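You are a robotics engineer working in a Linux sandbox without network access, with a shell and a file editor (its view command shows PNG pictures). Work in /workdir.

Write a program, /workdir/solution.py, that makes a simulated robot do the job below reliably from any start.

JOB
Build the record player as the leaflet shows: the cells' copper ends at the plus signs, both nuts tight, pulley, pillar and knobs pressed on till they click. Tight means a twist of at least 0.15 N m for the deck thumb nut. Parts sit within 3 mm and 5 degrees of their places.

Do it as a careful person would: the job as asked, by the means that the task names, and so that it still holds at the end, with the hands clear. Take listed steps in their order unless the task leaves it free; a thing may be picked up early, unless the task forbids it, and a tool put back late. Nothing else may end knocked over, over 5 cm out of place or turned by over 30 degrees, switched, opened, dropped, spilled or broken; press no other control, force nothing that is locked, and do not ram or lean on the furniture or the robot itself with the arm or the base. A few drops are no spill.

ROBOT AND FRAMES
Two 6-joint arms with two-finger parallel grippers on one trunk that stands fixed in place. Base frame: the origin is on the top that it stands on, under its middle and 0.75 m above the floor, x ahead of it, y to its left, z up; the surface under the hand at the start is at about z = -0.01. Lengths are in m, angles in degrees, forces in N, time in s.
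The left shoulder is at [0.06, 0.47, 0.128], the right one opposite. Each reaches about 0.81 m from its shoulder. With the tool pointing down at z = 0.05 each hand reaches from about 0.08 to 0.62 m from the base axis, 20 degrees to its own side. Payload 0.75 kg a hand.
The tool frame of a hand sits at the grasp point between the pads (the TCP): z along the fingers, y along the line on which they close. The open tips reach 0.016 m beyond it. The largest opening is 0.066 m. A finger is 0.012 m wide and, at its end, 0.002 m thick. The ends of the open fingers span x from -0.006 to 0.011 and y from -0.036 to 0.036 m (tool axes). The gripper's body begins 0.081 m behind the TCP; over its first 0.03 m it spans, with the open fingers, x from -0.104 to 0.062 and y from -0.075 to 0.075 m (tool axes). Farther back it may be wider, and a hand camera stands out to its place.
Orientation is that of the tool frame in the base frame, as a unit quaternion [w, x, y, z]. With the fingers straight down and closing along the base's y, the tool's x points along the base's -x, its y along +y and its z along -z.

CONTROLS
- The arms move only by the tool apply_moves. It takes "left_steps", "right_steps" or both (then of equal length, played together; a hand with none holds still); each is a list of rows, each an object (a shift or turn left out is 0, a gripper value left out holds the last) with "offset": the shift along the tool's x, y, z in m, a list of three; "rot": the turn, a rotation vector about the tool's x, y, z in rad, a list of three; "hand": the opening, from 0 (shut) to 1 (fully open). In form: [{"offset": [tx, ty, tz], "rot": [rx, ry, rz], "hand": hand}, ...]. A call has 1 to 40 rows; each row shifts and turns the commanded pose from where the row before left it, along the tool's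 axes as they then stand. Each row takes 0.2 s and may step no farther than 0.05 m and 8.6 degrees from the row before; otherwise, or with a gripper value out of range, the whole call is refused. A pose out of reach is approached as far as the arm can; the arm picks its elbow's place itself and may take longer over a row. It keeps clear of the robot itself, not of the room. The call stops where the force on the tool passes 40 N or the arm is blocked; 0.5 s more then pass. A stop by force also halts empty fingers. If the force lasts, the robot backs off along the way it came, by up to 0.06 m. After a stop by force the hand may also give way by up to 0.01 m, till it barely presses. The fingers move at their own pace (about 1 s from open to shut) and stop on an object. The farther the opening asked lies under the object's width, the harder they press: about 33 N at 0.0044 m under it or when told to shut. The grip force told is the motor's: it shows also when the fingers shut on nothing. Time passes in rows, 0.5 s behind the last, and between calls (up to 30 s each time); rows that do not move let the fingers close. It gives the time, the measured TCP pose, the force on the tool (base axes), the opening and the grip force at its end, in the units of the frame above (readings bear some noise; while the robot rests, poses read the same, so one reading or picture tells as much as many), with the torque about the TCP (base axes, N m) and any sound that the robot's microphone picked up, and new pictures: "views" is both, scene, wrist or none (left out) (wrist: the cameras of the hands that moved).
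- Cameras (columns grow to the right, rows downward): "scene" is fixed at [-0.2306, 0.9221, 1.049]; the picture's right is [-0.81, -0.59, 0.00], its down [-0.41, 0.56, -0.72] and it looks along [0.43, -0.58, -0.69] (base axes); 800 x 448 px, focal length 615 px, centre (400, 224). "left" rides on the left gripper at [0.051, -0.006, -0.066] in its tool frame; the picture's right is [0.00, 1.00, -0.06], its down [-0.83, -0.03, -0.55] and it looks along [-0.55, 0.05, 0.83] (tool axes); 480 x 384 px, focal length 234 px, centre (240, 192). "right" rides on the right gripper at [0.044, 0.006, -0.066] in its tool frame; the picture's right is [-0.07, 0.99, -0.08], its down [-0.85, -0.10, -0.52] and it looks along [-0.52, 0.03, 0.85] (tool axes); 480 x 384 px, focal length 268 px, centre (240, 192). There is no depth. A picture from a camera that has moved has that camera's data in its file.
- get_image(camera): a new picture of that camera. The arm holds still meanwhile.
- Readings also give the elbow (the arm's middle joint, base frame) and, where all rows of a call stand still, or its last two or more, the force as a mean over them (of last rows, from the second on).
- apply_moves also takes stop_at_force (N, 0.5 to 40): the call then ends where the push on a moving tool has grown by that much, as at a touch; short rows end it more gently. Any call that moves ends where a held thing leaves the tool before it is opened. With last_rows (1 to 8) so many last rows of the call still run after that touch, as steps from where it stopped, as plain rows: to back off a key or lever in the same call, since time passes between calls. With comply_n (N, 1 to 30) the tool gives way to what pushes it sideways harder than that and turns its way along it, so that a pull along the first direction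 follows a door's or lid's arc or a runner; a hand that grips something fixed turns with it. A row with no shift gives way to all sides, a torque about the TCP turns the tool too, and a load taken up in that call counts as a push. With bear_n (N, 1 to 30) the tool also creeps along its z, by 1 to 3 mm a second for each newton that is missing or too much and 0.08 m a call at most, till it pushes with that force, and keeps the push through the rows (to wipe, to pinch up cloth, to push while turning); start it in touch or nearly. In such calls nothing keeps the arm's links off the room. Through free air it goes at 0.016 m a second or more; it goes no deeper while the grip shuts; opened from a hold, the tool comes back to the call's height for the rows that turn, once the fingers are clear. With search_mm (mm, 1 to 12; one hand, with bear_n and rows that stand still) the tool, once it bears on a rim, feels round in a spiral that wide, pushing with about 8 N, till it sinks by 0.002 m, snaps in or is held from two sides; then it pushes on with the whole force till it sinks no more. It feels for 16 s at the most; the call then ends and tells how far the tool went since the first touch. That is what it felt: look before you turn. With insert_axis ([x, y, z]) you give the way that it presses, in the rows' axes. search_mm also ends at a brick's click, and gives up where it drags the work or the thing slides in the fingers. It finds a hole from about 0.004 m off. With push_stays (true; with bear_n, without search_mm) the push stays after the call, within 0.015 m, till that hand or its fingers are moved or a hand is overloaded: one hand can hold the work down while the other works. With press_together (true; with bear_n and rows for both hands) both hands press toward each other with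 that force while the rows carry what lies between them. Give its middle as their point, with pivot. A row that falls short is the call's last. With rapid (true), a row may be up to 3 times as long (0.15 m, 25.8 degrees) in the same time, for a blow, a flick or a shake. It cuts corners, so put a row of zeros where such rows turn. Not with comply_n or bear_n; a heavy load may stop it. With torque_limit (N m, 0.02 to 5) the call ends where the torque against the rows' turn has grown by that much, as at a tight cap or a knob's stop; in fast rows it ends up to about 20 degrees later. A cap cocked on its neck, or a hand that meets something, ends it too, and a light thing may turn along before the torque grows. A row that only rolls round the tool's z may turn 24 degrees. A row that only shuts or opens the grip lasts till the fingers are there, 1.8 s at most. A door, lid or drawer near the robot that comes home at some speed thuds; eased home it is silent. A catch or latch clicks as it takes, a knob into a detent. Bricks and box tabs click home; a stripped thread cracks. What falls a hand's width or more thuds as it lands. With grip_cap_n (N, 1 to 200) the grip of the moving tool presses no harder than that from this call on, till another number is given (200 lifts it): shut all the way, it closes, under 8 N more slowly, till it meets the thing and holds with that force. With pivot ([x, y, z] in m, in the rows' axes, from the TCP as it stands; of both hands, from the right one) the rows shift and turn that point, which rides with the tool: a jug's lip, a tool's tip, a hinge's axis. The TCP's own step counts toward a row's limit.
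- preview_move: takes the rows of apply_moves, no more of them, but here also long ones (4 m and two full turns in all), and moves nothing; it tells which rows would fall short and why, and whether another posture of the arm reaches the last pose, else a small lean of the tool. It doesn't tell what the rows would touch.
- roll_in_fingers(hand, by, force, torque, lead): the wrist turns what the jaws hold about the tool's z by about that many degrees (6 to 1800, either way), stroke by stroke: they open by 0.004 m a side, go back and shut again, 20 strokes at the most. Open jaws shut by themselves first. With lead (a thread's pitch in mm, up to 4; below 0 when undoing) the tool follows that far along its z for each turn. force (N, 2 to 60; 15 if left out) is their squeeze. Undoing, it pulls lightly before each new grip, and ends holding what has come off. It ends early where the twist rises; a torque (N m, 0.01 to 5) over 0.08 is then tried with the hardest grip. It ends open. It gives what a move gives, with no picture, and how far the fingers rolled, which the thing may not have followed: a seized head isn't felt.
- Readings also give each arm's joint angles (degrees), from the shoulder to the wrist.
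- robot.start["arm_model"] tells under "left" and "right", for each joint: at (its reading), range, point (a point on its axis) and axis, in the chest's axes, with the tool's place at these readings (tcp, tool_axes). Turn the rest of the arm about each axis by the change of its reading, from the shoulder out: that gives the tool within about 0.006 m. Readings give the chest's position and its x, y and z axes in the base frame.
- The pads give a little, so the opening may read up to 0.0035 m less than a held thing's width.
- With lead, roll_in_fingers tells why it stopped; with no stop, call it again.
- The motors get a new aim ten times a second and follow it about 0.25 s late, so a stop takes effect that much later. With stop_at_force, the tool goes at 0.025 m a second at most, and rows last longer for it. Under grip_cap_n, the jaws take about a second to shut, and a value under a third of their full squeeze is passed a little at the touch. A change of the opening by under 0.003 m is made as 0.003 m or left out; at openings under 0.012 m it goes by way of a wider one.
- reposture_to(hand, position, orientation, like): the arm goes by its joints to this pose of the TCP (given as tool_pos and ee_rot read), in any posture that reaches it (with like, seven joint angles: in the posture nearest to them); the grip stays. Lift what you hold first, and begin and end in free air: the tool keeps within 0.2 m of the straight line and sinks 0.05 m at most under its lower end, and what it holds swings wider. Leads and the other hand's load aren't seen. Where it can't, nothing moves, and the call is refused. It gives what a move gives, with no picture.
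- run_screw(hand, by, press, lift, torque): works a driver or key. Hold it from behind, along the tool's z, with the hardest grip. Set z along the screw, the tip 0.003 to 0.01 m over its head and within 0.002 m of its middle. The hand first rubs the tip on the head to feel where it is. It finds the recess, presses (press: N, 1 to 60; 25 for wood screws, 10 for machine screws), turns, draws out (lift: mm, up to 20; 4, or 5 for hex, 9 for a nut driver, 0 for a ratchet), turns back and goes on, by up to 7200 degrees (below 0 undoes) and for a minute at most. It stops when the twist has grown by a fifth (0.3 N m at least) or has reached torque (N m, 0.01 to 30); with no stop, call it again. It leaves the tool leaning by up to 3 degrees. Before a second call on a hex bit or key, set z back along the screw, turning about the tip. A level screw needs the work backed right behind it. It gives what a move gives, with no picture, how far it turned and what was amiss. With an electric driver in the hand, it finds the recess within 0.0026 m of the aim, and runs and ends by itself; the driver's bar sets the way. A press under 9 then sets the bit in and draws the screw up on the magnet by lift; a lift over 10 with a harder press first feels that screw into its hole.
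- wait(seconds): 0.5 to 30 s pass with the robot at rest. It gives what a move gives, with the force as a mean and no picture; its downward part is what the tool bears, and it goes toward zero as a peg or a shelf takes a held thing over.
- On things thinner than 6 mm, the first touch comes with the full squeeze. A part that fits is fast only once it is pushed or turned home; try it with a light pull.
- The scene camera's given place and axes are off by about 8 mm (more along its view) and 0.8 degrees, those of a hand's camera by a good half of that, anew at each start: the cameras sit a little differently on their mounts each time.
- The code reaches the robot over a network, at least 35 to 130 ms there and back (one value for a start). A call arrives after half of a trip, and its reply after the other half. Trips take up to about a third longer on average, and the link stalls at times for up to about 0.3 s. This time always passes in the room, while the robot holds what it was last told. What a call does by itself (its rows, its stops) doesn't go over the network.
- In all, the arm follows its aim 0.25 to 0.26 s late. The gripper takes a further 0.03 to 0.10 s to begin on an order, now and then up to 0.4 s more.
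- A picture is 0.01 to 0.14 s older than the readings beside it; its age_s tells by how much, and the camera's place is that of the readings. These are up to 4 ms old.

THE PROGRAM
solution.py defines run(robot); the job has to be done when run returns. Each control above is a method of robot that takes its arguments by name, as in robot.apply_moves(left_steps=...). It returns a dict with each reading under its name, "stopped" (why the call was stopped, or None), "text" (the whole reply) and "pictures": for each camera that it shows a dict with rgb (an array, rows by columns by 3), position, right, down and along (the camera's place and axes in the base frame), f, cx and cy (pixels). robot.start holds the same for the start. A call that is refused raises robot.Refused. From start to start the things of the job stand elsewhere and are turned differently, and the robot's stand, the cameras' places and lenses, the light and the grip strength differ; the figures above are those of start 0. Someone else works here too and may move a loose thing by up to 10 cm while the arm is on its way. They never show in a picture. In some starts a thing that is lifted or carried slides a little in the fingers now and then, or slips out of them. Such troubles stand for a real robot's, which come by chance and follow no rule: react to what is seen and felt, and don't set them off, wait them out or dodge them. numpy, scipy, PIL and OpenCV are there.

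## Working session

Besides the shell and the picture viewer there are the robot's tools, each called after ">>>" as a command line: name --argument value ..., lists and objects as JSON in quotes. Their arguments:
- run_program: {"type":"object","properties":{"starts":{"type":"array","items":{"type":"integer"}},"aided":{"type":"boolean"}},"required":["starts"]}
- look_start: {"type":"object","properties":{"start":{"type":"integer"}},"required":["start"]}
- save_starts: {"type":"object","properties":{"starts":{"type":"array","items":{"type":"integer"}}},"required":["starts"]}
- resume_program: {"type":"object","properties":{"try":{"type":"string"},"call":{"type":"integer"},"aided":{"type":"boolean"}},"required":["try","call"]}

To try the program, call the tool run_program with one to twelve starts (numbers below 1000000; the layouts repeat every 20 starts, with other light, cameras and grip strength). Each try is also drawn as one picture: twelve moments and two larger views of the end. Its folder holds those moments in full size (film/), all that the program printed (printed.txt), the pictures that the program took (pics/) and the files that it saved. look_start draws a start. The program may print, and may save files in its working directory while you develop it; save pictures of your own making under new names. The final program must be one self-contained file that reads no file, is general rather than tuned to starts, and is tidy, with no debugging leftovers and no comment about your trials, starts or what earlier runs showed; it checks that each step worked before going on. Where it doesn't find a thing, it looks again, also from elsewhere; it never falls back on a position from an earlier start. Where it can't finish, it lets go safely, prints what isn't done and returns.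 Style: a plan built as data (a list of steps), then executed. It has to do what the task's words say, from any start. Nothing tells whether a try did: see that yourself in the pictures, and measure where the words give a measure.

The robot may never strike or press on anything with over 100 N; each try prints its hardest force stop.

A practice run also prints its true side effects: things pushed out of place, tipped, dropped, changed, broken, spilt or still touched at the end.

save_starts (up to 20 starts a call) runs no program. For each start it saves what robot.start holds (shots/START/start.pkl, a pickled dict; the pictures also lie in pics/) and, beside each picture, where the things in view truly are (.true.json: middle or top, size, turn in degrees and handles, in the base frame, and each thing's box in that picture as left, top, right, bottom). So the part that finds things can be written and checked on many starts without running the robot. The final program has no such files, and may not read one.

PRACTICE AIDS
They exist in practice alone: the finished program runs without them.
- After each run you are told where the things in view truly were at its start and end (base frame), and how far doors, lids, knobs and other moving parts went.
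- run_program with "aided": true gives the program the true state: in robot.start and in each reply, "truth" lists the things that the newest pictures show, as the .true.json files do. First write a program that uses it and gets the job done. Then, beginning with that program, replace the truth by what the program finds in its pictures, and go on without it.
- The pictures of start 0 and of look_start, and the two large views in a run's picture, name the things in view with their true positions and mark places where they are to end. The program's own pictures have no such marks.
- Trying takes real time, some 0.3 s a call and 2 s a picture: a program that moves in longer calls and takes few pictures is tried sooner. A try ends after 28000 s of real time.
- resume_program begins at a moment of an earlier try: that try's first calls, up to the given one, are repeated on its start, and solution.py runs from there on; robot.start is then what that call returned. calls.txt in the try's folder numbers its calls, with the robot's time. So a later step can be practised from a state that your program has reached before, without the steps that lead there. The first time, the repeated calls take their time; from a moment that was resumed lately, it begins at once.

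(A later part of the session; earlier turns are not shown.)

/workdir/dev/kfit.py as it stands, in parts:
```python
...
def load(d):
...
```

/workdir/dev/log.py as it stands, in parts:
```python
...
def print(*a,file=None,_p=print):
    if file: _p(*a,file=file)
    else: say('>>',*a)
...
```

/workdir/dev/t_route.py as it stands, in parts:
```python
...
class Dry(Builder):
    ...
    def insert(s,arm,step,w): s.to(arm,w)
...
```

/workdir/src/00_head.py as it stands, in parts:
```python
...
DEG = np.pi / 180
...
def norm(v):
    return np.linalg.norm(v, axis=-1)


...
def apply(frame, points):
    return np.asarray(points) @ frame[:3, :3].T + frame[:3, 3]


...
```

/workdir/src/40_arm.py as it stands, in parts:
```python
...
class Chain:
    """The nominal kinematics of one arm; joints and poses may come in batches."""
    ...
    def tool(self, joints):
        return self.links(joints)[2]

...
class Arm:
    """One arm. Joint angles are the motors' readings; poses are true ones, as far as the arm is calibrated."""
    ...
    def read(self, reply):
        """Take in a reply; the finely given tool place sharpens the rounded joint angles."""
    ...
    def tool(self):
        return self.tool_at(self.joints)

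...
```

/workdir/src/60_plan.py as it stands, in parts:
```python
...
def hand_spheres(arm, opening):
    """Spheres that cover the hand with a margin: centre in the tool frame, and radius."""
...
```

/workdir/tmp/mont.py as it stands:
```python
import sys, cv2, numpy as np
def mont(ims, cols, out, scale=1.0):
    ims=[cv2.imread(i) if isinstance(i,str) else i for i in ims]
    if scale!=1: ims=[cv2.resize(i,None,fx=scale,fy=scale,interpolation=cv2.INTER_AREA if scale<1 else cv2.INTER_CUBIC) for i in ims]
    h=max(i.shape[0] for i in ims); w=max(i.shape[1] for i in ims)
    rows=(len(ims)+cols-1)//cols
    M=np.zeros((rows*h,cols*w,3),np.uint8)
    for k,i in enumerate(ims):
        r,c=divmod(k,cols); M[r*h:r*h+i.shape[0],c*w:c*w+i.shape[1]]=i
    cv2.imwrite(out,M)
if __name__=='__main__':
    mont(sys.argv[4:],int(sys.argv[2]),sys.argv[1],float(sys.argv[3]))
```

```bash
cd /workdir && cat src/58_scene.py src/55_find.py
```

```text
# ---------------------------------------------------------------------------
# The scene: what is known of the workplace
# ---------------------------------------------------------------------------

CROSS = np.c_[SQUARE, np.zeros(4)]
LEAST_SCORE = 0.27
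OUTLINES = {CASE: (137, 97, RIM), DECK: (140, 100, 0), BOARD: (*BOARD_HALF, 0)}     # half sizes and height


def find_plate(kind, views, height, scales):
    """The case, deck or board by its outline, which lies at this height; and its scale."""
    *half, top = OUTLINES[kind]
    found = []
    for (outline, scale), yaw in itertools.product(rectangles(views, height, half, scales, 2), (0, np.pi)):
        where = outline @ pose(-top * scale * MM * EZ, turn(yaw * EZ))
        near = nearest_views(views, apply(where, kind.build(Shape(scale)).edges[::10, :3]), 12)
        for reaches in ((10, 6), (5, 3), (3, 2)):
            fit = fit_shape(kind.build(Shape(scale)), near, where, trusting(where, 0.01, (0.01, 0.01, 0.05)), reaches,
                            slack=0.5 * MM)
            where, scale = fit.pose, scale * (1 + np.clip(fit.stretch, -0.03, 0.03) * (len(scales) > 1))
        found.append((fit.support, where, scale))
    support, where, scale = max(found, key=lambda option: option[0])
    if support < 0.33:
        raise Trouble(f"the {kind.name} was not found")
    return Thing(kind, kind.build(Shape(scale)), where), scale


def find_leaflet(points, case):
    """The leaflet's easel as a box behind the plane that holds most of the points above the case's height."""
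    points = points[(points[:, 2] > case.pose[2, 3] + 0.07) & (norm(points - case.middle) < 0.5)]
    if len(points) < 50:
        raise Trouble("the leaflet was not found")
    a, b, c = points[np.random.default_rng(0).integers(len(points), size=(3, 400))]
    normals = unit(np.cross(b - a, c - a))
    on_plane = (abs(points @ normals.T - dot(normals, a)) < 4 * MM) & (norm(normals) > 0.5)
    points = points[on_plane[:, on_plane.sum(0).argmax()]]
    normal = np.linalg.svd(points - points.mean(0), full_matrices=False)[2][2]
    normal *= np.sign(normal @ (case.middle - points[0]))
    across = unit(np.cross(EZ, normal))
    where = pose(points.mean(0), np.transpose([across, np.cross(normal, across), normal]))
    low, high = np.percentile(apply(inverse(where), points)[:, 0] / MM, (1, 99)) + (-40, 40)
    return Thing(None, Shape().solid(((low + high) / 2, 50, -100), ((high - low) / 2, 300, 100)), where)


def robot_body(arms):
    shape = Shape().solid((0, 0, 50), (52, 52, 60), is_round=True).solid((-15, 0, 400), (40, 40, 400), is_round=True)
    for x, y, _ in (arm.chain.shoulder / MM for arm in arms):
        shape.solid((x - 45, y, -10), (155, 109, 10)).solid((x - 125, y, 0), (60, 55, 60))
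        shape.solid((x, y, 0), (105, 105, 11), is_round=True).solid((x, y, 120), (68, 68, 120), is_round=True)
    return Thing(None, shape, np.eye(4))


class Scene:
    """Built from a survey of the workplace, which also calibrates the arms."""

    def __init__(self, arms, views):
        calibration = Calibration(arms, views)
        calibration.on_features()
        self.case, scale = find_plate(CASE, views, 0.05, (0.92, 0.96, 1.0, 1.04))
        foot = self.case.pose[2, 3]
        self.deck = find_plate(DECK, views, foot + 12 * MM, (scale,))[0]
        self.board = find_plate(BOARD, views, foot, (scale,))[0]
        plates = self.case, self.deck, self.board
        for reach in (5, 3, 2, 2):
            scale *= 1 + calibration.on_things(plates, reach)
            for plate in plates:
                plate.shape = plate.kind.build(Shape(scale))
        self.unit = scale * MM
        self.shapes = {kind: kind.build(Shape(scale, max(2.0, kind.mark[3] / 20))) for kind in KINDS}
        self.table = self.board.pose[2, 3] - BOARD_THICKNESS * self.unit
        self.fixtures = [self.board, find_leaflet(calibration.points(), self.case), robot_body(arms)]
        self.parts, self.built = [self.case, self.deck], [self.case]
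        points = (GRID + self.ground(GRID)[..., None] * EZ)[::3, ::3].reshape(-1, 3)
        self.palette = Palette(views, points[abs(points[:, 2] - self.board.pose[2, 3]) < MM], points)
        self.outlooks = {view.arm: view.seen_from(view.tool) for view in views}
        self.clutter = abs(level_edges(views, self.ground(GRID)))

    @property
    def plate(self):
        """What shows best where the player stands."""
        return self.deck if self.deck in self.built else self.case

    def move(self, thing, where):
        """Give a thing a new pose; all that is built goes with its plate."""
        change = where @ np.linalg.inv(thing.pose)
        for part in self.built if thing is self.plate else [thing]:
            part.pose = change @ part.pose

    def ground(self, points):
        """The height of what lies under these points."""
        height = np.full(np.shape(points)[:-1], self.table)
        for thing, half, top in ((self.board, BOARD_HALF, 0), (self.case, (132, 92), FLOOR), (self.deck, (140, 100), 0)):
            inside = (abs(apply(inverse(thing.pose), points)[..., :2]) < np.multiply(half, self.unit)).all(-1)
            height = np.where(inside, np.maximum(height, thing.pose[2, 3] + top * self.unit), height)
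        return height

    def floors(self, place, others):
        """The heights at which a part may rest at this place: on the ground, or on one of the large things."""
        floors = self.ground(place + CROSS * 8 * MM)
        below = place - np.outer(np.arange(0, 50, 2), MM * EZ)
        raised = any(other.kind in (CASE, DECK, PLATTER) and other.distance(below).min() < 0 for other in others)
        return np.r_[floors, floors.max() + raised * np.array([5, 10, 15]) * self.unit]

    def all_but(self, part):
        return [other for other in self.parts if other is not part]

    def around(self, point, *apart_from):
        """The things that may hide something at this point."""
        return [part for part in self.parts if part not in apart_from and part.distance(point[None])[0] < 0.05]

    def candidates(self, kind, views, allowed, count):
        """Scored poses at which the views may show a part of this kind."""
        found = []
        for place in likely_places(kind, self.unit / MM, views, self.palette, self.ground(GRID), allowed, count):
            others = self.around(place)
            clear = [view for view in views if not any(other.hides([place], view.pose[:3, 3])[0] for other in others)]
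            near = nearest_views(clear, place + CROSS * kind.mark[3] * MM, 5)
            if near:
                floors = self.floors(place, others)
                found.append(recognise(kind, self.shapes[kind], near, self.palette, place, floors, others))
        return found

    def discover(self, wanted, views, near=(0, 0, 0), within=np.inf):
        """Add to the parts those of the wanted kinds that the views show; returns them."""
        points = GRID + (self.ground(GRID)[..., None] + 10 * MM) * EZ
        allowed = norm((GRID - near)[..., :2]) < within
        for thing in self.fixtures + self.parts:
            allowed &= thing.kind is PLATTER or thing.distance(points) > 0
        options = [(score, Thing(kind, self.shapes[kind], where)) for kind in dict.fromkeys(wanted) for score, where in
                   self.candidates(kind, views, allowed, 3 + 2 * sum(other.paint == kind.paint for other in wanted))]
        wanted, found = list(wanted), []
        for score, thing in sorted(options, key=lambda option: -option[0]):
            skin = apply(thing.pose, thing.shape.skin[:, :3])
            apart = all(np.mean(part.distance(skin) < -1.5 * MM) < 0.08 and part.distance(thing.middle[None])[0] > 0
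                        for part in self.parts if {part.kind, thing.kind} != {PILLAR, STAND})
            if score > LEAST_SCORE and thing.kind in wanted and apart:
                wanted.remove(thing.kind)
                found.append(thing)
                self.parts.append(thing)
        return found

    def measure(self, part, views, expected=()):
        """Refine the pose of a part from close views; tells whether it is still there."""
        others = self.around(part.middle, part)
        if part.kind in OUTLINES:
            spin = np.radians([0.02, 0.02, 2] if part in self.built else 1.5)
            starts = [part.pose, *expected] + [shifted(part.pose, shift) for shift in 10 * MM * CROSS]
            fit = max((fit_shape(part.shape, views, where, trusting(where, 3 * MM, spin), (12, 8, 5, 3, 2), others,
                                 0.5 * MM) for where in starts), key=lambda fit: fit.support)
            score, where = 0.65 * fit.support, fit.pose
        else:
            mark = apply(part.pose, np.multiply(part.kind.mark[:3], self.unit))
            score, where = recognise(part.kind, part.shape, views, self.palette, mark, self.floors(mark, others),
                                     others, [part.pose, *expected])
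            if part.kind is KNOB:
                where = bore_at_foot(part.shape, views, where)
        if score > LEAST_SCORE:
            self.move(part, where)
        return score > LEAST_SCORE

    def sight(self, thing, views):
        """Correct the pose of something built, as one hand sees it from close by; tells whether it shows."""
        arm, (height, tilt) = views[0].arm, (1.5, 0.02) if thing is self.plate else (0.2, 0.2)
        others = [other for other in self.around(arm.tool[:3, 3] - 0.03 * EZ) + self.built
                  if other not in (thing, arm.held)]
        if arm.held:
            others.append(Thing(None, arm.held.shape, views[0].tool @ arm.grip))
        trust = trusting(thing.pose, np.multiply((1.5, 1.5, height), MM), np.radians([tilt, tilt, 0.3]))
        fit = fit_shape(thing.shape, views, thing.pose, trust, (7, 5, 3, 2), set(others), 0.3 * MM * (len(views) > 1))
        if fit.support > 0.25:
            self.move(thing, fit.pose)
        return fit.support > 0.25

    def find_again(self, part, views, near=(0, 0, 0), within=np.inf):
        """Give a part that has moved its new pose; tells whether the views show it."""
        known = self.parts
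        self.parts = [other for other in known if other is not part]
        try:
            if part.kind in OUTLINES:
                height = part.pose[2, 3] + OUTLINES[part.kind][2] * self.unit
                found = find_plate(part.kind, views, height, (self.unit / MM,))[:1]
            else:
                found = self.discover([part.kind], views, near, within)
        except Trouble:
            found = []
        self.parts = known
        if found:
            self.move(part, found[0].pose)
        return bool(found)

    def clearance(self, tools, spheres, things):
        """The least gap between spheres that ride with each tool pose and the fixtures or these things."""
        centres = spheres[:, :3] @ np.swapaxes(tools[:, :3, :3], 1, 2) + tools[:, None, :3, 3]
        gap = centres[..., 2] - self.table
        for thing in self.fixtures + things:
            gap = np.minimum(gap, thing.distance(centres))
        return gap - spheres[:, 3]
# ---------------------------------------------------------------------------
# Finding things in pictures
# ---------------------------------------------------------------------------

GRID_STEP = 3 * MM
GRID = np.stack(np.meshgrid(np.arange(-0.06, 0.74, GRID_STEP), np.arange(-0.66, 0.66, GRID_STEP), [0.0],
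                            indexing="ij"), -1)[:, :, 0]


def peaks(score, apart, count):
    """The grid places of the highest local maxima."""
    top = (score == ndimage.maximum_filter(score, 2 * int(apart / GRID_STEP) + 1)) & (score > 0)
    return [tuple(cell) for cell in np.argwhere(top)[np.argsort(-score[top])[:count]]]


def level_edges(views, height):
    """Edges on which the views agree at this height, as vectors of twice their direction."""
    total, count = 0.0, 0.5
    for view in views:
        pixels = view.project(GRID + np.multiply.outer(height, EZ))
        shown = cv2.erode(lookup(view.free, pixels), np.ones((3, 3))) * (norm(GRID - view.pose[:3, 3]) < 0.5)
        plan = sample(cv2.GaussianBlur(view.rgb, (0, 0), 1.2), pixels).astype(np.float32) @ OPPONENT.T
        doubled = ((cv2.Sobel(plan, -1, 0, 1) + 1j * cv2.Sobel(plan, -1, 1, 0)) ** 2).sum(-1)
        total, count = total + shown * doubled / (abs(doubled) + 40 ** 2), count + shown
    return ndimage.gaussian_filter(total / count, 1.0)


def rectangles(views, height, half, scales, count=3):
    """Likely level rectangles of this size: the pose of their middle, and their scale."""
    spectrum = np.fft.fft2(level_edges(views, height))
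    options = list(itertools.product(scales, np.arange(0, np.pi, 6 / max(half))))
    corners = np.array([complex(i * half[0], j * half[1]) for i, j in SQUARE]) * MM / GRID_STEP
    sides = np.roll(corners, -1) - corners
    border = corners + np.linspace(0, 1, 200)[:, None] * sides
    best, choice = np.zeros(spectrum.shape), np.zeros(spectrum.shape, int)
    for index, (scale, yaw) in enumerate(options):
        cells, template = np.rint(border * scale * np.exp(1j * yaw)), np.zeros_like(spectrum)
        np.add.at(template, (cells.real.astype(int), cells.imag.astype(int)),
                  np.broadcast_to(-(sides * np.exp(1j * yaw)) ** 2 / abs(sides), cells.shape))
        score = np.fft.ifft2(spectrum * np.fft.fft2(template).conj()).real
        best, choice = np.maximum(best, score), np.where(score > best, index, choice)
    return [(pose(GRID[cell] + height * EZ, turn(options[choice[cell]][1] * EZ)), options[choice[cell]][0])
            for cell in peaks(best, 0.03, count)]


def circles(views, height, radius):
    """For each grid place, how well the views show a level circle round it."""
    reach = np.arange(-int(radius / GRID_STEP) - 2, int(radius / GRID_STEP) + 3)
    offset = reach[:, None] + 1j * reach
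    band = np.exp(-(abs(offset) - radius / GRID_STEP) ** 2)
    return ndimage.correlate(level_edges(views, height), band * np.exp(2j * np.angle(offset)) / band.sum()).real


def nearest_views(views, points, count):
    """The views that show most of these points, and largest."""
    points = np.reshape(points, (-1, 3))
    worth = [np.mean(view.shows(points) / norm(points - view.pose[:3, 3])) for view in views]
    return [views[i] for i in np.argsort(worth)[::-1][:count] if worth[i] > 0]


class Palette:
    """Tells how surely a pixel shows a paint rather than the usual colours of the workplace."""

    LOW, STEP, SIZE = np.array([-1.1, -1.7, -2.2]), np.array([0.06, 0.06, 0.15]), (46, 46, 24)

    def __init__(self, views, board_points, table_points):
        def colours(view, points):
            return lookup(view.rgb, view.project(points[view.shows(points)]))

        self.grey = {arm: np.median(np.vstack([colours(view, board_points) for view in views if view.arm is arm]), 0)
                     for arm in {view.arm for view in views}}
        seen = np.concatenate([self.bins(colours(view, table_points), view.arm) for view in views])
        usual = ndimage.gaussian_filter(np.bincount(seen, minlength=np.prod(self.SIZE)).reshape(self.SIZE) / len(seen), 0.7)
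        centres = self.LOW + self.STEP * np.indices(self.SIZE).reshape(3, -1).T
        self.odds = np.array([np.exp(-0.5 * norm((centres - mean) / spread) ** 2) for mean, spread in PAINTS.values()])
        self.odds /= self.odds.sum(1, keepdims=True)
        self.odds = (self.odds / (self.odds + 2 * usual.ravel() + 2e-5)).astype(np.float32)

    def bins(self, rgb, arm):
        tint = np.log(rgb / self.grey[arm] + 0.06) @ np.array([[1, -1, 0], [0, -1, 1], [1 / 3] * 3]).T
        index = np.rint((tint - self.LOW) / self.STEP).astype(int)
        return np.ravel_multi_index(tuple(np.moveaxis(index, -1, 0)), self.SIZE, mode="clip").astype(np.uint16)

    @lru_cache(40)
    def binned(self, view):
        return self.bins(cv2.GaussianBlur(view.rgb, (0, 0), 0.7), view.arm)

    def sureness(self, view, pixels, paint):
        return self.odds[paint, lookup(self.binned(view), pixels)]


def likely_places(kind, scale, views, palette, ground, allowed, count):
    """Grid places at which most views show this kind's colour or rim."""
    size, paint = kind.mark[3] * MM / GRID_STEP, list(PAINTS).index(kind.paint)
    points = GRID + (ground + min(kind.mark[3], 13) * MM)[..., None] * EZ
    total, weight = 0.0, 3.0
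    for view in views:
        pixels = view.project(points)
        shown = lookup(view.free, pixels)
        sure = palette.sureness(view, pixels, paint) * shown
        worth = shown * np.maximum(1 / norm(points - view.pose[:3, 3]) ** 2 - 4, 0)
        total += worth * (cv2.GaussianBlur(sure, (0, 0), 0.55 * size) - cv2.GaussianBlur(sure, (0, 0), 1.4 * size))
        weight += worth
    score = total / weight
    if kind.rim:
        score += 0.4 * circles(views, ground + kind.rim[1] * scale * MM, kind.rim[0] * scale * MM)
    return [points[cell] for cell in peaks(score * allowed - 0.02, 1.2 * kind.mark[3] * MM, count)]


def likeness(shape, views, palette, where, shifts=np.zeros((1, 3)), others=()):
    """For each shift of the pose, how well the edges and how well the colours agree with the views (0 to 1)."""
    edges, edge_count, colours, colour_count = np.zeros(len(shifts)), 5.0, np.zeros(len(shifts)), 2.0
    middle = apply(where, shape.middle)
    for view in views:
        moves = np.float32(view.project(middle + shifts) - view.project(middle))[:, None]
        _, points, normals, weight = visible_outline(view, shape, where, others)
        found = lookup(view.edge_field(), np.float32(view.project(apply(where, points))) + moves)
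        edges, edge_count = edges + (found * (normals @ (1, -1j)) ** 2).real @ weight, edge_count + weight.sum()
        eye = apply(inverse(where), view.pose[:3, 3])
        facing = dot(unit(eye - shape.skin[:, :3]), shape.skin[:, 3:6])
        index = unhidden(view, shape, where, shape.skin[:, :3], (facing > 0.3) & (shape.skin[:, 6] != STEEL), others)
        pixels = np.float32(view.project(apply(where, shape.skin[index, :3]))) + moves
        colours += palette.sureness(view, pixels, shape.skin[index, 6].astype(int)) @ facing[index]
        colour_count += facing[index].sum()
    return edges / edge_count, colours / colour_count


def stances(kind):
    """The rotations to try for a loose part, and for each whether it lies flat."""
    for axis, tilt in [(1, tilt) for tilt in kind.tilts] + [(0, nod) for nod in kind.nods]:
        count = 1 + int(17 * abs(np.sin(tilt * DEG))) if kind.is_round else 7 + int(norm(kind.mark[:2]))
        for rotation in about(2, np.arange(count) * 2 * np.pi / count) @ about(axis, tilt * DEG):
            yield rotation, tilt % 90 == 0


def resting(shape, rotation, place):
    """The pose at which a shape so turned has its origin over the place and its lowest point level with it."""
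    return pose(place - (shape.edges[:, :3] @ rotation[2]).min() * EZ, rotation)


def recognise(kind, shape, views, palette, place, floors, others=(), expected=()):
    """The best score and pose of a part whose mark is near this place; a part seen before has expected poses."""
    span = int(np.clip(kind.mark[3] / 3, 4, 12))
    steps = np.arange(-span, span + 1) * 1.8 * MM
    guesses = {True: [], False: []}
    for rotation, flat in stances(kind):
        lifts = np.unique(floors) if flat else np.arange(min(floors), max(floors) + 2 * MM, 3 * MM)
        shifts = np.array(list(itertools.product(steps, steps, lifts - lifts[0])))
        where = resting(shape, rotation, np.r_[(place - rotation @ kind.mark[:3] * shape.unit)[:2], lifts[0]])
        edges, colours = likeness(shape, views[:4], palette, where, shifts, others)
        score = edges + 0.4 * colours
        guesses[flat].append((score.max(), shifted(where, shifts[score.argmax()])))
    found = []
    for options, count, shift, spin, worth in ((guesses[True], 3, (3, 3, 1), (0.3, 0.3, 6), 1.0),
                                               (guesses[True] + guesses[False], 3, 3, 8, 0.85)):
        for where in [*expected, *(guess[1] for guess in sorted(options, key=lambda guess: -guess[0])[:count])]:
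            trust = trusting(where, np.multiply(shift, MM), np.radians(spin))
            fit = fit_shape(shape, views, where, trust, (4, 3, 2.5, 2, 1.5), others, 0.6 * MM)
            found.append((worth * rating(kind, shape, views, palette, fit, others, bool(expected)), fit.pose))
    return max(found, key=lambda option: option[0])


def spill(kind, shape, view, palette, where):
    """How much of the part's colour shows just outside its outline."""
    hull = cv2.convexHull(view.project(apply(where, shape.edges[:, :3])).astype(np.float32))[:, 0]
    out = about(2, np.arange(24) * np.pi / 12)[:, :2, 0]
    margin = 1 + 1.2 * MM * view.focal / norm(where[:3, 3] - view.pose[:3, 3])
    return palette.sureness(view, hull[(hull @ out.T).argmax(0)] + margin * out, list(PAINTS).index(kind.paint)).mean()


def rating(kind, shape, views, palette, fit, others, seen_before):
    colours = likeness(shape, views, palette, fit.pose, others=others)[1][0]
    beyond = np.mean([spill(kind, shape, view, palette, fit.pose) for view in views])
    colours = max(colours - (0.4 if kind.paint == "dark" else 1) * beyond, 0.45 * colours * seen_before)
    shown = np.any([view.shows(apply(fit.pose, shape.edges[:, :3])) for view in views], 0).mean()
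    return fit.support * shown * np.sqrt(colours)


def upside_down(shape, where):
    return where @ turned(np.eye(4), about(0, np.pi), shape.middle * EZ)


def bore_at_foot(shape, views, where):
    """The pose of a knob, turned over if its bore shows as a dark spot on the other end."""
    def brightness(view, centre, radius):
        points = centre + radius * about(2, SPINS[::3])[:, :, 0]
        return sample(view.rgb, view.project(apply(where, points))[None]).mean(-1) + 3

    evidence = 0.0
    for view, (centre, sign) in itertools.product(views, ((0 * EZ, 1), (2 * shape.middle * EZ, -1))):
        facing = sign * unit(apply(where, centre) - view.pose[:3, 3]) @ where[:3, 2]
        darker = np.median(brightness(view, centre, 6 * MM)) / np.percentile(brightness(view, centre, 1.3 * MM), 30)
        evidence += sign * max(facing - 0.2, 0) * np.clip(4 * np.log(darker) - 1, -1, 2)
    return where if evidence >= 0 else upside_down(shape, where)


STEEL = list(PAINTS).index("steel")


@dataclass(eq=False)
class Thing:
    kind: Kind
    shape: Shape
    pose: np.ndarray

    @property
    def middle(self):
        return apply(self.pose, self.shape.middle)

    @property
    def corners(self):
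        """Those of a box round the thing, with a small margin."""
        half = np.ptp(self.shape.edges[:, :3], axis=0) / 2 + 4 * MM
        return apply(self.pose, self.shape.middle + half * list(itertools.product((1, -1), repeat=3)))

    def distance(self, points):
        return self.shape.distance(apply(inverse(self.pose), points))

    def hides(self, points, eye):
        return self.shape.hides(apply(inverse(self.pose), points), apply(inverse(self.pose), eye))
```

```bash
cd /workdir && cat > dev/selfc.py <<'E'
import pickle,sys
sys.path.insert(0,'dev')
from core import *
d=pickle.load(open('runs/026_start29/prev.pkl','rb'))
start=pickle.load(open('shots/9/start.pkl','rb'))
class R: pass
r=R(); r.start=start
arm=Arm(r,'right')
ch=Chain((0,0,0.128))
O=np.array([x[0] for x in d]); Q=np.array([x[1] for x in d]); F=np.array(['short' in x[2] for x in d])
T=ch.tool(Q)
import re
for o in (0.066,0.032):
    m=O==o
    print(o,m.sum(),F[m].sum())
# present rule
roll=np.degrees(Q[:,5]); body=(T[:,:3,3]-0.095*T[:,:3,2])[:,:2]
ps=abs(norm(body)-0.128*np.exp(1j*np.maximum(144-abs(roll),0)*DEG))>0.082
print('rule says ok & fail',(ps&F).sum(),'rule bad & ok',(~ps&~F).sum(),'both bad',(~ps&F).sum())
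for i in np.argsort(abs(roll)):
    if F[i] or not ps[i]:
        s=re.search(r'short by ([\d.]+) m and ([\d.]+)',d[i][2])
        print(F[i],ps[i],O[i],np.round(np.degrees(Q[i])),'r',round(norm(T[i,:2,3])*1000),'rb',round(norm(body[i])*1000),'z',round(T[i,2,3]*1000),s.groups() if s else '')
E
python3 dev/selfc.py | head -150
```

```text
0.066 261 59
0.032 230 37
rule says ok & fail 62 rule bad & ok 87 both bad 34
True True 0.032 [ 39. -21. 148. -13.  72.  -2.] r 132 rb 156 z 65 ('0.007', '1.0')
True True 0.032 [ 49.  -5. 141.   2.  86.  -6.] r 111 rb 173 z 68 ('0.024', '7.0')
True True 0.066 [ 72. -41. 157. -20.  67.  -7.] r 129 rb 121 z 74 ('0.019', '8.0')
True True 0.066 [ 53. -35. 153.   2.  69.  -9.] r 115 rb 127 z 68 ('0.007', '1.0')
True True 0.032 [ 58.   2. 138.   5.  88.  12.] r 119 rb 188 z 64 ('0.023', '7.0')
True True 0.032 [ 51.   2. 144.   4.  73.  15.] r 110 rb 170 z 21 ('0.028', '6.0')
True True 0.066 [ 16. -33. 159. -10.  48. -20.] r 154 rb 142 z 39 ('0.021', '1.0')
True True 0.066 [ 94. -37. 155.   3.  70. -24.] r 104 rb 117 z 64 ('0.05', '13.0')
True True 0.032 [ 44. -16. 150.   0.  66.  25.] r 124 rb 157 z 38 ('0.016', '2.0')
True True 0.032 [ 98. -27. 145.   2.  85.  27.] r 102 rb 139 z 98 ('0.032', '10.0')
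True True 0.066 [  4. -10. 140.  -2.  80. -28.] r 139 rb 185 z 68 ('0.004', '1.0')
True True 0.066 [ 28. -12. 153. -12.  64. -28.] r 110 rb 143 z 23 ('0.055', '8.0')
True True 0.032 [ 23. -42. 153.  -5.  74.  33.] r 110 rb 117 z 87 ('0.022', '1.0')
True True 0.066 [ 38. -44. 154.  22.  73.  35.] r 131 rb 119 z 97 ('0.028', '3.0')
True True 0.032 [ 93.   6. 142.  -2.  75.  36.] r 112 rb 177 z 21 ('0.013', '5.0')
True True 0.066 [ 82.  -6. 145.  -8.  71. -37.] r 128 rb 173 z 33 ('0.015', '6.0')
True True 0.066 [ 60. -24. 151.  13.  58.  37.] r 161 rb 166 z 50 ('0.006', '1.0')
True True 0.066 [ 53. -24. 147.  14.  81. -38.] r 113 rb 144 z 84 ('0.016', '3.0')
True True 0.032 [ 67. -19. 157.   0.  55. -40.] r 115 rb 136 z 13 ('0.039', '8.0')
True True 0.066 [ 57. -14. 146.  -0.  78. -41.] r 106 rb 154 z 58 ('0.043', '10.0')
True True 0.032 [ 74. -32. 152.  -4.  67. -42.] r 128 rb 138 z 65 ('0.008', '2.0')
True True 0.066 [ 26. -40. 157.  -2.  64. -44.] r 119 rb 119 z 61 ('0.043', '1.0')
True True 0.066 [ 12.  -4. 139. -14.  89. -44.] r 126 rb 182 z 79 ('0.035', '9.0')
True True 0.032 [ 34. -19. 154.   3.  51. -45.] r 153 rb 161 z 22 ('0.011', '0.0')
True True 0.066 [ 27. -32. 155.  -9.  55. -46.] r 157 rb 150 z 54 ('0.017', '1.0')
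True True 0.032 [  7.  -8. 150.  13.  64.  48.] r 129 rb 162 z 21 ('0.022', '6.0')
True True 0.066 [100. -23. 151.  -8.  75.  48.] r 102 rb 134 z 61 ('0.047', '19.0')
True True 0.066 [ 14.  -2. 136.  -2.  89.  49.] r 129 rb 194 z 77 ('0.009', '3.0')
True True 0.066 [ 18.  -3. 139.   4.  88.  50.] r 118 rb 182 z 71 ('0.037', '12.0')
True True 0.066 [ 78.  -1. 148.  15.  73. -54.] r 107 rb 155 z 28 ('0.059', '12.0')
True True 0.066 [  2. -43. 159.  -5.  48.  55.] r 162 rb 136 z 63 ('0.012', '2.0')
True True 0.066 [ 81.   2. 140.   8.  83. -55.] r 115 rb 179 z 50 ('0.044', '13.0')
True True 0.066 [ 86. -21. 154.  -9.  53.  57.] r 150 rb 157 z 27 ('0.02', '6.0')
True True 0.066 [ 81. -23. 150.  -6.  66.  58.] r 134 rb 154 z 54 ('0.023', '7.0')
True True 0.032 [ 40. -28. 155.  -4.  67.  59.] r 104 rb 126 z 46 ('0.048', '5.0')
True True 0.066 [ 79. -34. 157.  21.  66. -62.] r 129 rb 127 z 61 ('0.053', '8.0')
True True 0.066 [ 76.   2. 142.   5.  70.  62.] r 131 rb 185 z 17 ('0.013', '3.0')
True True 0.066 [ 46.  -6. 148.   5.  72.  62.] r 101 rb 153 z 31 ('0.064', '12.0')
True True 0.066 [ 48. -34. 154. -23.  84.  63.] r 105 rb 112 z 93 ('0.016', '4.0')
True True 0.032 [  6.  -9. 145. -16.  87.  67.] r 105 rb 155 z 76 ('0.055', '12.0')
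True True 0.032 [ 31. -20. 152.   9.  54. -67.] r 159 rb 167 z 31 ('0.007', '1.0')
True True 0.066 [ 81. -40. 157.  -4.  58. -69.] r 139 rb 130 z 61 ('0.028', '8.0')
True True 0.066 [ 71. -26. 156.   3.  45.  75.] r 167 rb 160 z 31 ('0.005', '1.0')
True True 0.032 [ 88. -23. 154.   9.  55.  78.] r 149 rb 156 z 35 ('0.005', '1.0')
True True 0.066 [ 51.  -9. 150.   4.  63.  78.] r 118 rb 156 z 19 ('0.048', '8.0')
True True 0.066 [ 24. -30. 152.  -6.  74.  79.] r 105 rb 129 z 67 ('0.054', '6.0')
True True 0.066 [ 85. -37. 151.  -6.  66.  80.] r 141 rb 141 z 81 ('0.006', '2.0')
True True 0.032 [ 29. -20. 160.  16.  50.  80.] r 124 rb 133 z 7 ('0.041', '4.0')
True True 0.066 [ 63. -12. 145.   7.  78.  85.] r 115 rb 161 z 58 ('0.047', '10.0')
True True 0.066 [ 14. -26. 150.   6.  67. -89.] r 134 rb 151 z 61 ('0.026', '4.0')
True True 0.066 [ 73.  11. 139.   0.  78. -90.] r 117 rb 188 z 18 ('0.04', '13.0')
True True 0.066 [ 52. -40. 159.  11.  45.  93.] r 170 rb 143 z 57 ('0.017', '2.0')
True True 0.066 [ 42. -27. 147.   2.  76. -94.] r 123 rb 149 z 80 ('0.034', '4.0')
True True 0.066 [ 94. -21. 147.  -5.  79. -95.] r 109 rb 147 z 73 ('0.045', '16.0')
True True 0.066 [ 68. -28. 154. -12.  53.  96.] r 161 rb 156 z 47 ('0.013', '4.0')
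True True 0.066 [ 35. -43. 159.  -8.  47. -97.] r 167 rb 139 z 64 ('0.013', '2.0')
True True 0.066 [ 95. -17. 152.  20.  79.  97.] r 105 rb 134 z 65 ('0.103', '22.0')
True True 0.066 [ 67. -26. 150.  10.  78.  98.] r 104 rb 134 z 73 ('0.048', '9.0')
True True 0.066 [ 33.   3. 146. -14.  72. 104.] r 110 rb 163 z 19 ('0.058', '14.0')
True True 0.066 [  89.  -39.  149.    8.   76. -104.] r 123 rb 130 z 98 ('0.038', '9.0')
True True 0.066 [  36.  -15.  150.  -16.   73. -106.] r 117 rb 149 z 50 ('0.039', '8.0')
True False 0.066 [  0. -33. 159.   6.  58. 108.] r 113 rb 120 z 35 ('0.061', '12.0')
True True 0.032 [ 36.  -2. 140.   0.  80. 110.] r 129 rb 187 z 49 ('0.015', '4.0')
True False 0.032 [ 92. -37. 152. -23.  78. 110.] r 129 rb 127 z 98 ('0.005', '3.0')
False False 0.032 [ 20. -32. 150. -19.  72. 112.] r 138 rb 142 z 84 
False False 0.032 [ 30. -41. 134.  12. 103. 112.] r 100 rb 121 z 189 
True False 0.032 [  21.   -5.  151.   -3.   61. -112.] r 110 rb 153 z 6 ('0.041', '6.0')
True False 0.066 [  2. -16. 151.  -3.  64. 112.] r 124 rb 153 z 32 ('0.044', '7.0')
True False 0.032 [ 88. -44. 150.   3.  78. 114.] r 109 rb 116 z 103 ('0.008', '2.0')
True False 0.032 [ 22. -25. 153.  14.  65. 114.] r 130 rb 144 z 50 ('0.02', '3.0')
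True False 0.032 [ 80. -42. 160.  19.  52. 115.] r 159 rb 134 z 62 ('0.006', '1.0')
False False 0.066 [  40.  -43.  141.    4.   67. -115.] r 187 rb 163 z 152 
False False 0.032 [ 90. -39. 134. -10.  83. 116.] r 169 rb 163 z 177 
False False 0.032 [ 67. -10. 148.  14.  68. 116.] r 136 rb 168 z 36 
False False 0.032 [   3.  -37.  142.   -8.   71. -116.] r 174 rb 165 z 132 
True False 0.066 [ 61. -22. 145. -12.  73. 117.] r 149 rb 169 z 77 ('0.01', '3.0')
False False 0.032 [  78.  -44.  149.  -28.   93. -118.] r 116 rb 108 z 140 
False False 0.032 [   8.  -25.  135.    9.   94. -118.] r 133 rb 167 z 144 
True False 0.066 [  55.  -32.  147.    7.   74. -118.] r 136 rb 149 z 93 ('0.017', '3.0')
True False 0.066 [ 35. -11. 147.  13.  81. 120.] r 107 rb 153 z 63 ('0.033', '7.0')
False False 0.066 [  96.  -23.  144.  -24.  100. -121.] r 106 rb 136 z 136 
True False 0.066 [ 75.   1. 152. -21.  67. 121.] r 104 rb 142 z 11 ('0.01', '3.0')
False False 0.066 [ 84. -45. 148.   2.  66. 121.] r 158 rb 141 z 116 
False False 0.066 [ 82. -24. 135. -12.  85. 122.] r 164 rb 186 z 130 
False False 0.066 [ 55. -32. 150.  -6.  61. 122.] r 163 rb 161 z 75 
True False 0.032 [  15.  -18.  148.    0.   72. -125.] r 122 rb 157 z 55 ('0.019', '3.0')
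True False 0.032 [   6.  -11.  151.   -0.   65. -125.] r 108 rb 149 z 23 ('0.038', '7.0')
False False 0.032 [ 43. -21. 141.  -2.  79. 126.] r 144 rb 174 z 92 
False False 0.032 [ 83. -44. 157.  23.  55. 126.] r 169 rb 138 z 83 
True False 0.066 [ 63. -26. 155.  -9.  60. 127.] r 128 rb 140 z 40 ('0.043', '11.0')
False False 0.032 [  50.  -20.  152.  -10.   54. -127.] r 159 rb 166 z 32 
True False 0.066 [  54.  -11.  140.   -2.   79. -129.] r 144 rb 188 z 69 ('0.006', '2.0')
True False 0.032 [ 16. -18. 153.  -4.  57. 129.] r 136 rb 155 z 25 ('0.023', '2.0')
True False 0.032 [ 58. -42. 159.  11.  64. 130.] r 113 rb 110 z 58 ('0.028', '3.0')
False False 0.032 [ 70. -33. 140. -11.  87. 130.] r 133 rb 151 z 135 
False False 0.032 [  22.  -42.  153.   -6.   60. -130.] r 156 rb 141 z 86 
False False 0.032 [ 85.  -8. 137.  11.  81. 131.] r 157 rb 199 z 73 
True False 0.032 [ 21.  -8. 143.   5.  78. 132.] r 120 rb 170 z 54 ('0.019', '4.0')
False False 0.032 [ 19. -22. 145. -16.  80. 133.] r 136 rb 161 z 88 
False False 0.032 [  14.   -3.  147.    3.   60. -133.] r 141 rb 179 z 6 
True False 0.032 [  7. -14. 153.   7.  54. 133.] r 138 rb 159 z 13 ('0.016', '3.0')
False False 0.066 [ 65. -35. 140.  13.  71. 134.] r 184 rb 175 z 132 
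False False 0.032 [  53.  -42.  139.   13.   78. -134.] r 164 rb 152 z 159 
False False 0.066 [  8. -27. 139.   1.  95. 134.] r 105 rb 148 z 133 
False False 0.032 [ 52. -32. 139.  20.  90. 134.] r 138 rb 153 z 145 
False False 0.032 [ 44. -42. 133.  11.  82. 135.] r 174 rb 158 z 193 
False False 0.066 [ 10. -26. 146.   7.  84. 136.] r 106 rb 141 z 92 
True False 0.066 [  16.   -7.  148.   15.   62. -136.] r 145 rb 174 z 20 ('0.025', '6.0')
False False 0.032 [  89.  -20.  142.   -1.   83. -137.] r 121 rb 162 z 89 
False False 0.032 [ 95.   3. 142. -12.  69. 138.] r 144 rb 191 z 16 
False False 0.066 [ 91. -44. 137.   3.  75. 138.] r 173 rb 153 z 174 
False False 0.066 [ 12. -32. 157.  26.  59. 139.] r 152 rb 140 z 57 
False False 0.032 [   0.  -14.  142.    0.   73. -139.] r 150 rb 184 z 63 
True False 0.066 [  25.    2.  145.    2.   66. -140.] r 126 rb 177 z 8 ('0.018', '3.0')
True False 0.032 [  13.  -25.  153.   -7.   64. -140.] r 124 rb 141 z 45 ('0.015', '2.0')
False False 0.032 [ 67. -44. 158.  -1.  53. 140.] r 152 rb 132 z 68 
False False 0.066 [  33.  -30.  150.   11.   55. -140.] r 182 rb 171 z 70 
False False 0.066 [ 64. -29. 126.   1.  98. 140.] r 152 rb 177 z 187 
False False 0.066 [ 61. -13. 144.   2.  76. 141.] r 130 rb 172 z 61 
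False False 0.032 [ 13.  -5. 144.   1.  62. 141.] r 155 rb 190 z 17 
False False 0.066 [  83.  -16.  145.    5.   69. -141.] r 150 rb 178 z 56 
False False 0.066 [  43.  -14.  129.    1.  101. -141.] r 140 rb 195 z 144 
True False 0.032 [  68.  -16.  154.  -15.   63. -142.] r 118 rb 143 z 27 ('0.02', '6.0')
False False 0.066 [ 87. -34. 146.   1.  76. 142.] r 133 rb 145 z 103 
False False 0.032 [  72.  -35.  142.  -11.   63. -142.] r 202 rb 183 z 127 
False False 0.066 [  45.  -32.  126.  -13.   96. -142.] r 164 rb 175 z 200 
False False 0.032 [  99.  -23.  134.    2.   98. -144.] r 120 rb 166 z 143 
False False 0.032 [   3.   14.  136.  -10.   79. -144.] r 138 rb 204 z 15 
False False 0.066 [   4.  -33.  151.   14.   47. -144.] r 207 rb 180 z 81 
False False 0.032 [ 35. -33. 147.  12.  61. 144.] r 185 rb 173 z 97 
True False 0.032 [ 43. -42. 151.  -5.  71. 144.] r 126 rb 127 z 91 ('0.009', '1.0')
False False 0.066 [  32.  -28.  142.    5.   62. -145.] r 201 rb 193 z 101 
False False 0.032 [  84.  -43.  154.   16.   51. -145.] r 186 rb 153 z 95 
False False 0.032 [  92.  -35.  127.    0.   88. -146.] r 176 rb 175 z 198 
True False 0.032 [ 18. -12. 145.   1.  83. 147.] r 102 rb 156 z 68 ('0.034', '8.0')
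False False 0.032 [ 99. -23. 152. -10.  47. 147.] r 187 rb 179 z 41 
False False 0.032 [   8.  -18.  153.  -15.   53. -147.] r 161 rb 167 z 28 
True False 0.032 [  75.  -23.  153.  -11.   66. -148.] r 119 rb 140 z 46 ('0.015', '5.0')
True False 0.066 [  43.  -31.  155.    1.   66. -149.] r 107 rb 124 z 50 ('0.043', '4.0')
False False 0.066 [  96.    3.  141.   18.   66. -149.] r 170 rb 207 z 13 
True False 0.032 [  75.  -18.  148.    0.   76. -150.] r 104 rb 146 z 60 ('0.033', '9.0')
False False 0.032 [  43.   -2.  135.  -10.   90. -150.] r 141 rb 200 z 81 
False False 0.066 [  32.  -13.  148.   -6.   64. -151.] r 141 rb 170 z 34 
False False 0.032 [  83.  -26.  134.  -15.   89. -151.] r 160 rb 180 z 147 
False False 0.032 [   8.  -12.  136.  -11.   82. -152.] r 163 rb 200 z 90 
False False 0.066 [ 40. -36. 146.  -7.  61. 152.] r 185 rb 169 z 106 
False False 0.032 [ 71. -32. 133.  -5. 102. 152.] r 111 rb 147 z 172 
```

```bash
cd /workdir && cat > dev/selfc2.py <<'E'
exec(open('dev/selfc.py').read().split("# present rule")[0])
from scipy.optimize import minimize
short=np.array([float(re.search(r'short by ([\d.]+) m',x[2]).group(1)) if f else 0 for x,f in zip(d,F)])
S={o:hand_spheres(arm,o) for o in set(O)}
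C=np.array([apply(t,S[o][:,:3]) for t,o in zip(T,O)]); Rr=np.array([S[o][:,3] for o in O])
def gap(top,R=0.0):
    g=np.stack([norm(C[...,:2])-R, C[...,2]-top],-1)
    return (norm(np.maximum(g,0))+np.minimum(g.max(-1),0)-Rr)
for R in (0,0.03,0.06):
  for top in (0.05,0.08,0.1,0.12,0.15,0.2,0.3):
    g=gap(top,R).min(1)
    best=min((( (g<th)!=F).sum(),th) for th in np.arange(0,0.16,0.002))
    print(R,top,best,'max gap of fails',g[F].max().round(3),'min gap of oks',g[~F].min().round(3))
E
python3 dev/selfc2.py
```

```text
0.066 261 59
0.032 230 37
0 0.05 (np.int64(36), np.float64(0.106)) max gap of fails 0.117 min gap of oks 0.077
0 0.08 (np.int64(52), np.float64(0.094)) max gap of fails 0.116 min gap of oks 0.064
0 0.1 (np.int64(61), np.float64(0.09)) max gap of fails 0.116 min gap of oks 0.048
0 0.12 (np.int64(70), np.float64(0.08600000000000001)) max gap of fails 0.116 min gap of oks 0.034
0 0.15 (np.int64(81), np.float64(0.074)) max gap of fails 0.116 min gap of oks 0.021
0 0.2 (np.int64(89), np.float64(0.05)) max gap of fails 0.116 min gap of oks 0.017
0 0.3 (np.int64(96), np.float64(0.0)) max gap of fails 0.116 min gap of oks 0.011
0.03 0.05 (np.int64(29), np.float64(0.084)) max gap of fails 0.09 min gap of oks 0.052
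0.03 0.08 (np.int64(47), np.float64(0.07200000000000001)) max gap of fails 0.086 min gap of oks 0.037
0.03 0.1 (np.int64(55), np.float64(0.066)) max gap of fails 0.086 min gap of oks 0.029
0.03 0.12 (np.int64(68), np.float64(0.052000000000000005)) max gap of fails 0.086 min gap of oks 0.015
0.03 0.15 (np.int64(76), np.float64(0.044)) max gap of fails 0.086 min gap of oks -0.007
0.03 0.2 (np.int64(87), np.float64(0.02)) max gap of fails 0.086 min gap of oks -0.013
0.03 0.3 (np.int64(99), np.float64(0.018000000000000002)) max gap of fails 0.086 min gap of oks -0.019
0.06 0.05 (np.int64(26), np.float64(0.054)) max gap of fails 0.069 min gap of oks 0.033
0.06 0.08 (np.int64(35), np.float64(0.044)) max gap of fails 0.056 min gap of oks 0.01
0.06 0.1 (np.int64(46), np.float64(0.036000000000000004)) max gap of fails 0.056 min gap of oks 0.002
0.06 0.12 (np.int64(59), np.float64(0.032)) max gap of fails 0.056 min gap of oks -0.003
0.06 0.15 (np.int64(73), np.float64(0.022)) max gap of fails 0.056 min gap of oks -0.026
0.06 0.2 (np.int64(91), np.float64(0.008)) max gap of fails 0.056 min gap of oks -0.043
0.06 0.3 (np.int64(114), np.float64(0.0)) max gap of fails 0.056 min gap of oks -0.049
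```

```bash
cd /workdir && cat >> dev/selfc2.py <<'E'
print()
res=[]
for R in np.arange(0.04,0.125,0.01):
  for top in np.arange(-0.02,0.12,0.01):
    g=gap(top,R).min(1)
    best=min((( (g<th)!=F).sum(),th) for th in np.arange(-0.01,0.16,0.002))
    res.append((best[0],round(R,3),round(top,3),round(best[1],3),g[F].max().round(3),(g[~F]<g[F].max()).sum()))
for x in sorted(res)[:10]: print(x)
for x in sorted(res,key=lambda x:x[-1])[:10]: print(x)
# finger point model
def model(p):
    x,y,z,R,top=p
    g=[]
    for s in (1,-1):
        P=np.einsum('nij,nj->ni',T[:,:3,:3],np.c_[x+0*O,s*(O/2+y),z+0*O])+T[:,:3,3]
        g.append(np.hypot(norm(P[:,:2]),np.maximum(P[:,2]-top,0))-R)
    return np.min(g,0)
best=None
rng=np.random.default_rng(0)
for k in range(20):
    r_=minimize(lambda p:np.logaddexp(0,model(p/1000)*np.where(F,1,-1)/0.002).sum(),np.array([0,10,-20,110,60])+rng.normal(size=5)*15,method='Nelder-Mead',options=dict(maxiter=4000))
    if best is None or r_.fun<best.fun: best=r_
print(best.x.round(1),best.fun); g=model(best.x/1000); print(((g<0)!=F).sum())
for i in np.where((g<0)!=F)[0]: print(F[i],O[i],np.round(np.degrees(Q[i])),round(g[i]*1000,1),short[i])
E
python3 dev/selfc2.py | tail -n +24
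```

```text
(np.int64(15), np.float64(0.11), np.float64(0.08), np.float64(0.002), np.float64(0.017), np.int64(54))
(np.int64(16), np.float64(0.1), np.float64(0.07), np.float64(0.014), np.float64(0.03), np.int64(69))
(np.int64(16), np.float64(0.12), np.float64(0.09), np.float64(-0.008), np.float64(0.003), np.int64(47))
(np.int64(17), np.float64(0.09), np.float64(0.06), np.float64(0.028), np.float64(0.044), np.int64(75))
(np.int64(18), np.float64(0.09), np.float64(0.07), np.float64(0.022), np.float64(0.038), np.int64(67))
(np.int64(18), np.float64(0.1), np.float64(0.08), np.float64(0.012), np.float64(0.024), np.int64(59))
(np.int64(18), np.float64(0.11), np.float64(0.09), np.float64(0.0), np.float64(0.011), np.int64(51))
(np.int64(19), np.float64(0.11), np.float64(0.07), np.float64(0.006), np.float64(0.022), np.int64(61))
(np.int64(19), np.float64(0.12), np.float64(0.08), np.float64(-0.006), np.float64(0.008), np.int64(51))
(np.int64(20), np.float64(0.08), np.float64(0.06), np.float64(0.036), np.float64(0.052), np.int64(77))
(np.int64(28), np.float64(0.06), np.float64(0.07), np.float64(0.05), np.float64(0.056), np.int64(37))
(np.int64(26), np.float64(0.04), np.float64(0.04), np.float64(0.076), np.float64(0.085), np.int64(39))
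(np.int64(24), np.float64(0.06), np.float64(0.06), np.float64(0.056), np.float64(0.061), np.int64(39))
(np.int64(26), np.float64(0.05), np.float64(0.05), np.float64(0.066), np.float64(0.073), np.int64(40))
(np.int64(31), np.float64(0.04), np.float64(0.06), np.float64(0.072), np.float64(0.076), np.int64(41))
(np.int64(24), np.float64(0.07), np.float64(0.07), np.float64(0.042), np.float64(0.049), np.int64(42))
(np.int64(30), np.float64(0.08), np.float64(0.08), np.float64(0.028), np.float64(0.037), np.int64(42))
(np.int64(33), np.float64(0.05), np.float64(0.07), np.float64(0.056), np.float64(0.066), np.int64(43))
(np.int64(26), np.float64(0.04), np.float64(0.05), np.float64(0.074), np.float64(0.082), np.int64(45))
(np.int64(26), np.float64(0.05), np.float64(0.06), np.float64(0.064), np.float64(0.07), np.int64(46))
[  3.3   2.  -28.3 139.9  38.3] 70.2456922740839
21
False 0.066 [ 72.  -6. 146.  12.  61.  25.] -1.6 0.0
True 0.066 [ 53. -24. 147.  14.  81. -38.] 0.4 0.016
True 0.066 [ 61. -22. 145. -12.  73. 117.] 0.3 0.01
False 0.066 [  7. -43. 148.   6.  82. 100.] -7.6 0.0
True 0.066 [  4. -10. 140.  -2.  80. -28.] 11.2 0.004
False 0.066 [ 37. -15. 153.  -2.  54. 159.] -1.5 0.0
False 0.066 [ 95.  11. 140. -19.  72. -35.] -7.6 0.0
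True 0.066 [  54.  -11.  140.   -2.   79. -129.] 14.4 0.006
False 0.066 [ 55. -40. 156.  18.  56.  49.] -4.9 0.0
True 0.066 [ 14.  -2. 136.  -2.  89.  49.] 13.2 0.009
False 0.066 [ 15. -17. 141. -10.  89. -37.] -1.6 0.0
False 0.066 [ 55. -36. 146.   2.  82. -53.] -2.0 0.0
False 0.066 [  95.   -2.  146.    1.   68. -160.] -8.9 0.0
True 0.032 [ 80. -42. 160.  19.  52. 115.] 12.6 0.006
False 0.032 [ 43. -27. 145.  -8.  87. -57.] -2.3 0.0
True 0.032 [ 31. -20. 152.   9.  54. -67.] 6.5 0.007
False 0.032 [ 83.   4. 142.  -5.  75.  -5.] -8.6 0.0
True 0.032 [ 58.   2. 138.   5.  88.  12.] 1.8 0.023
True 0.032 [ 43. -42. 151.  -5.  71. 144.] 1.9 0.009
True 0.032 [ 34. -19. 154.   3.  51. -45.] 2.7 0.011
True 0.032 [ 36.  -2. 140.   0.  80. 110.] 1.0 0.015
```

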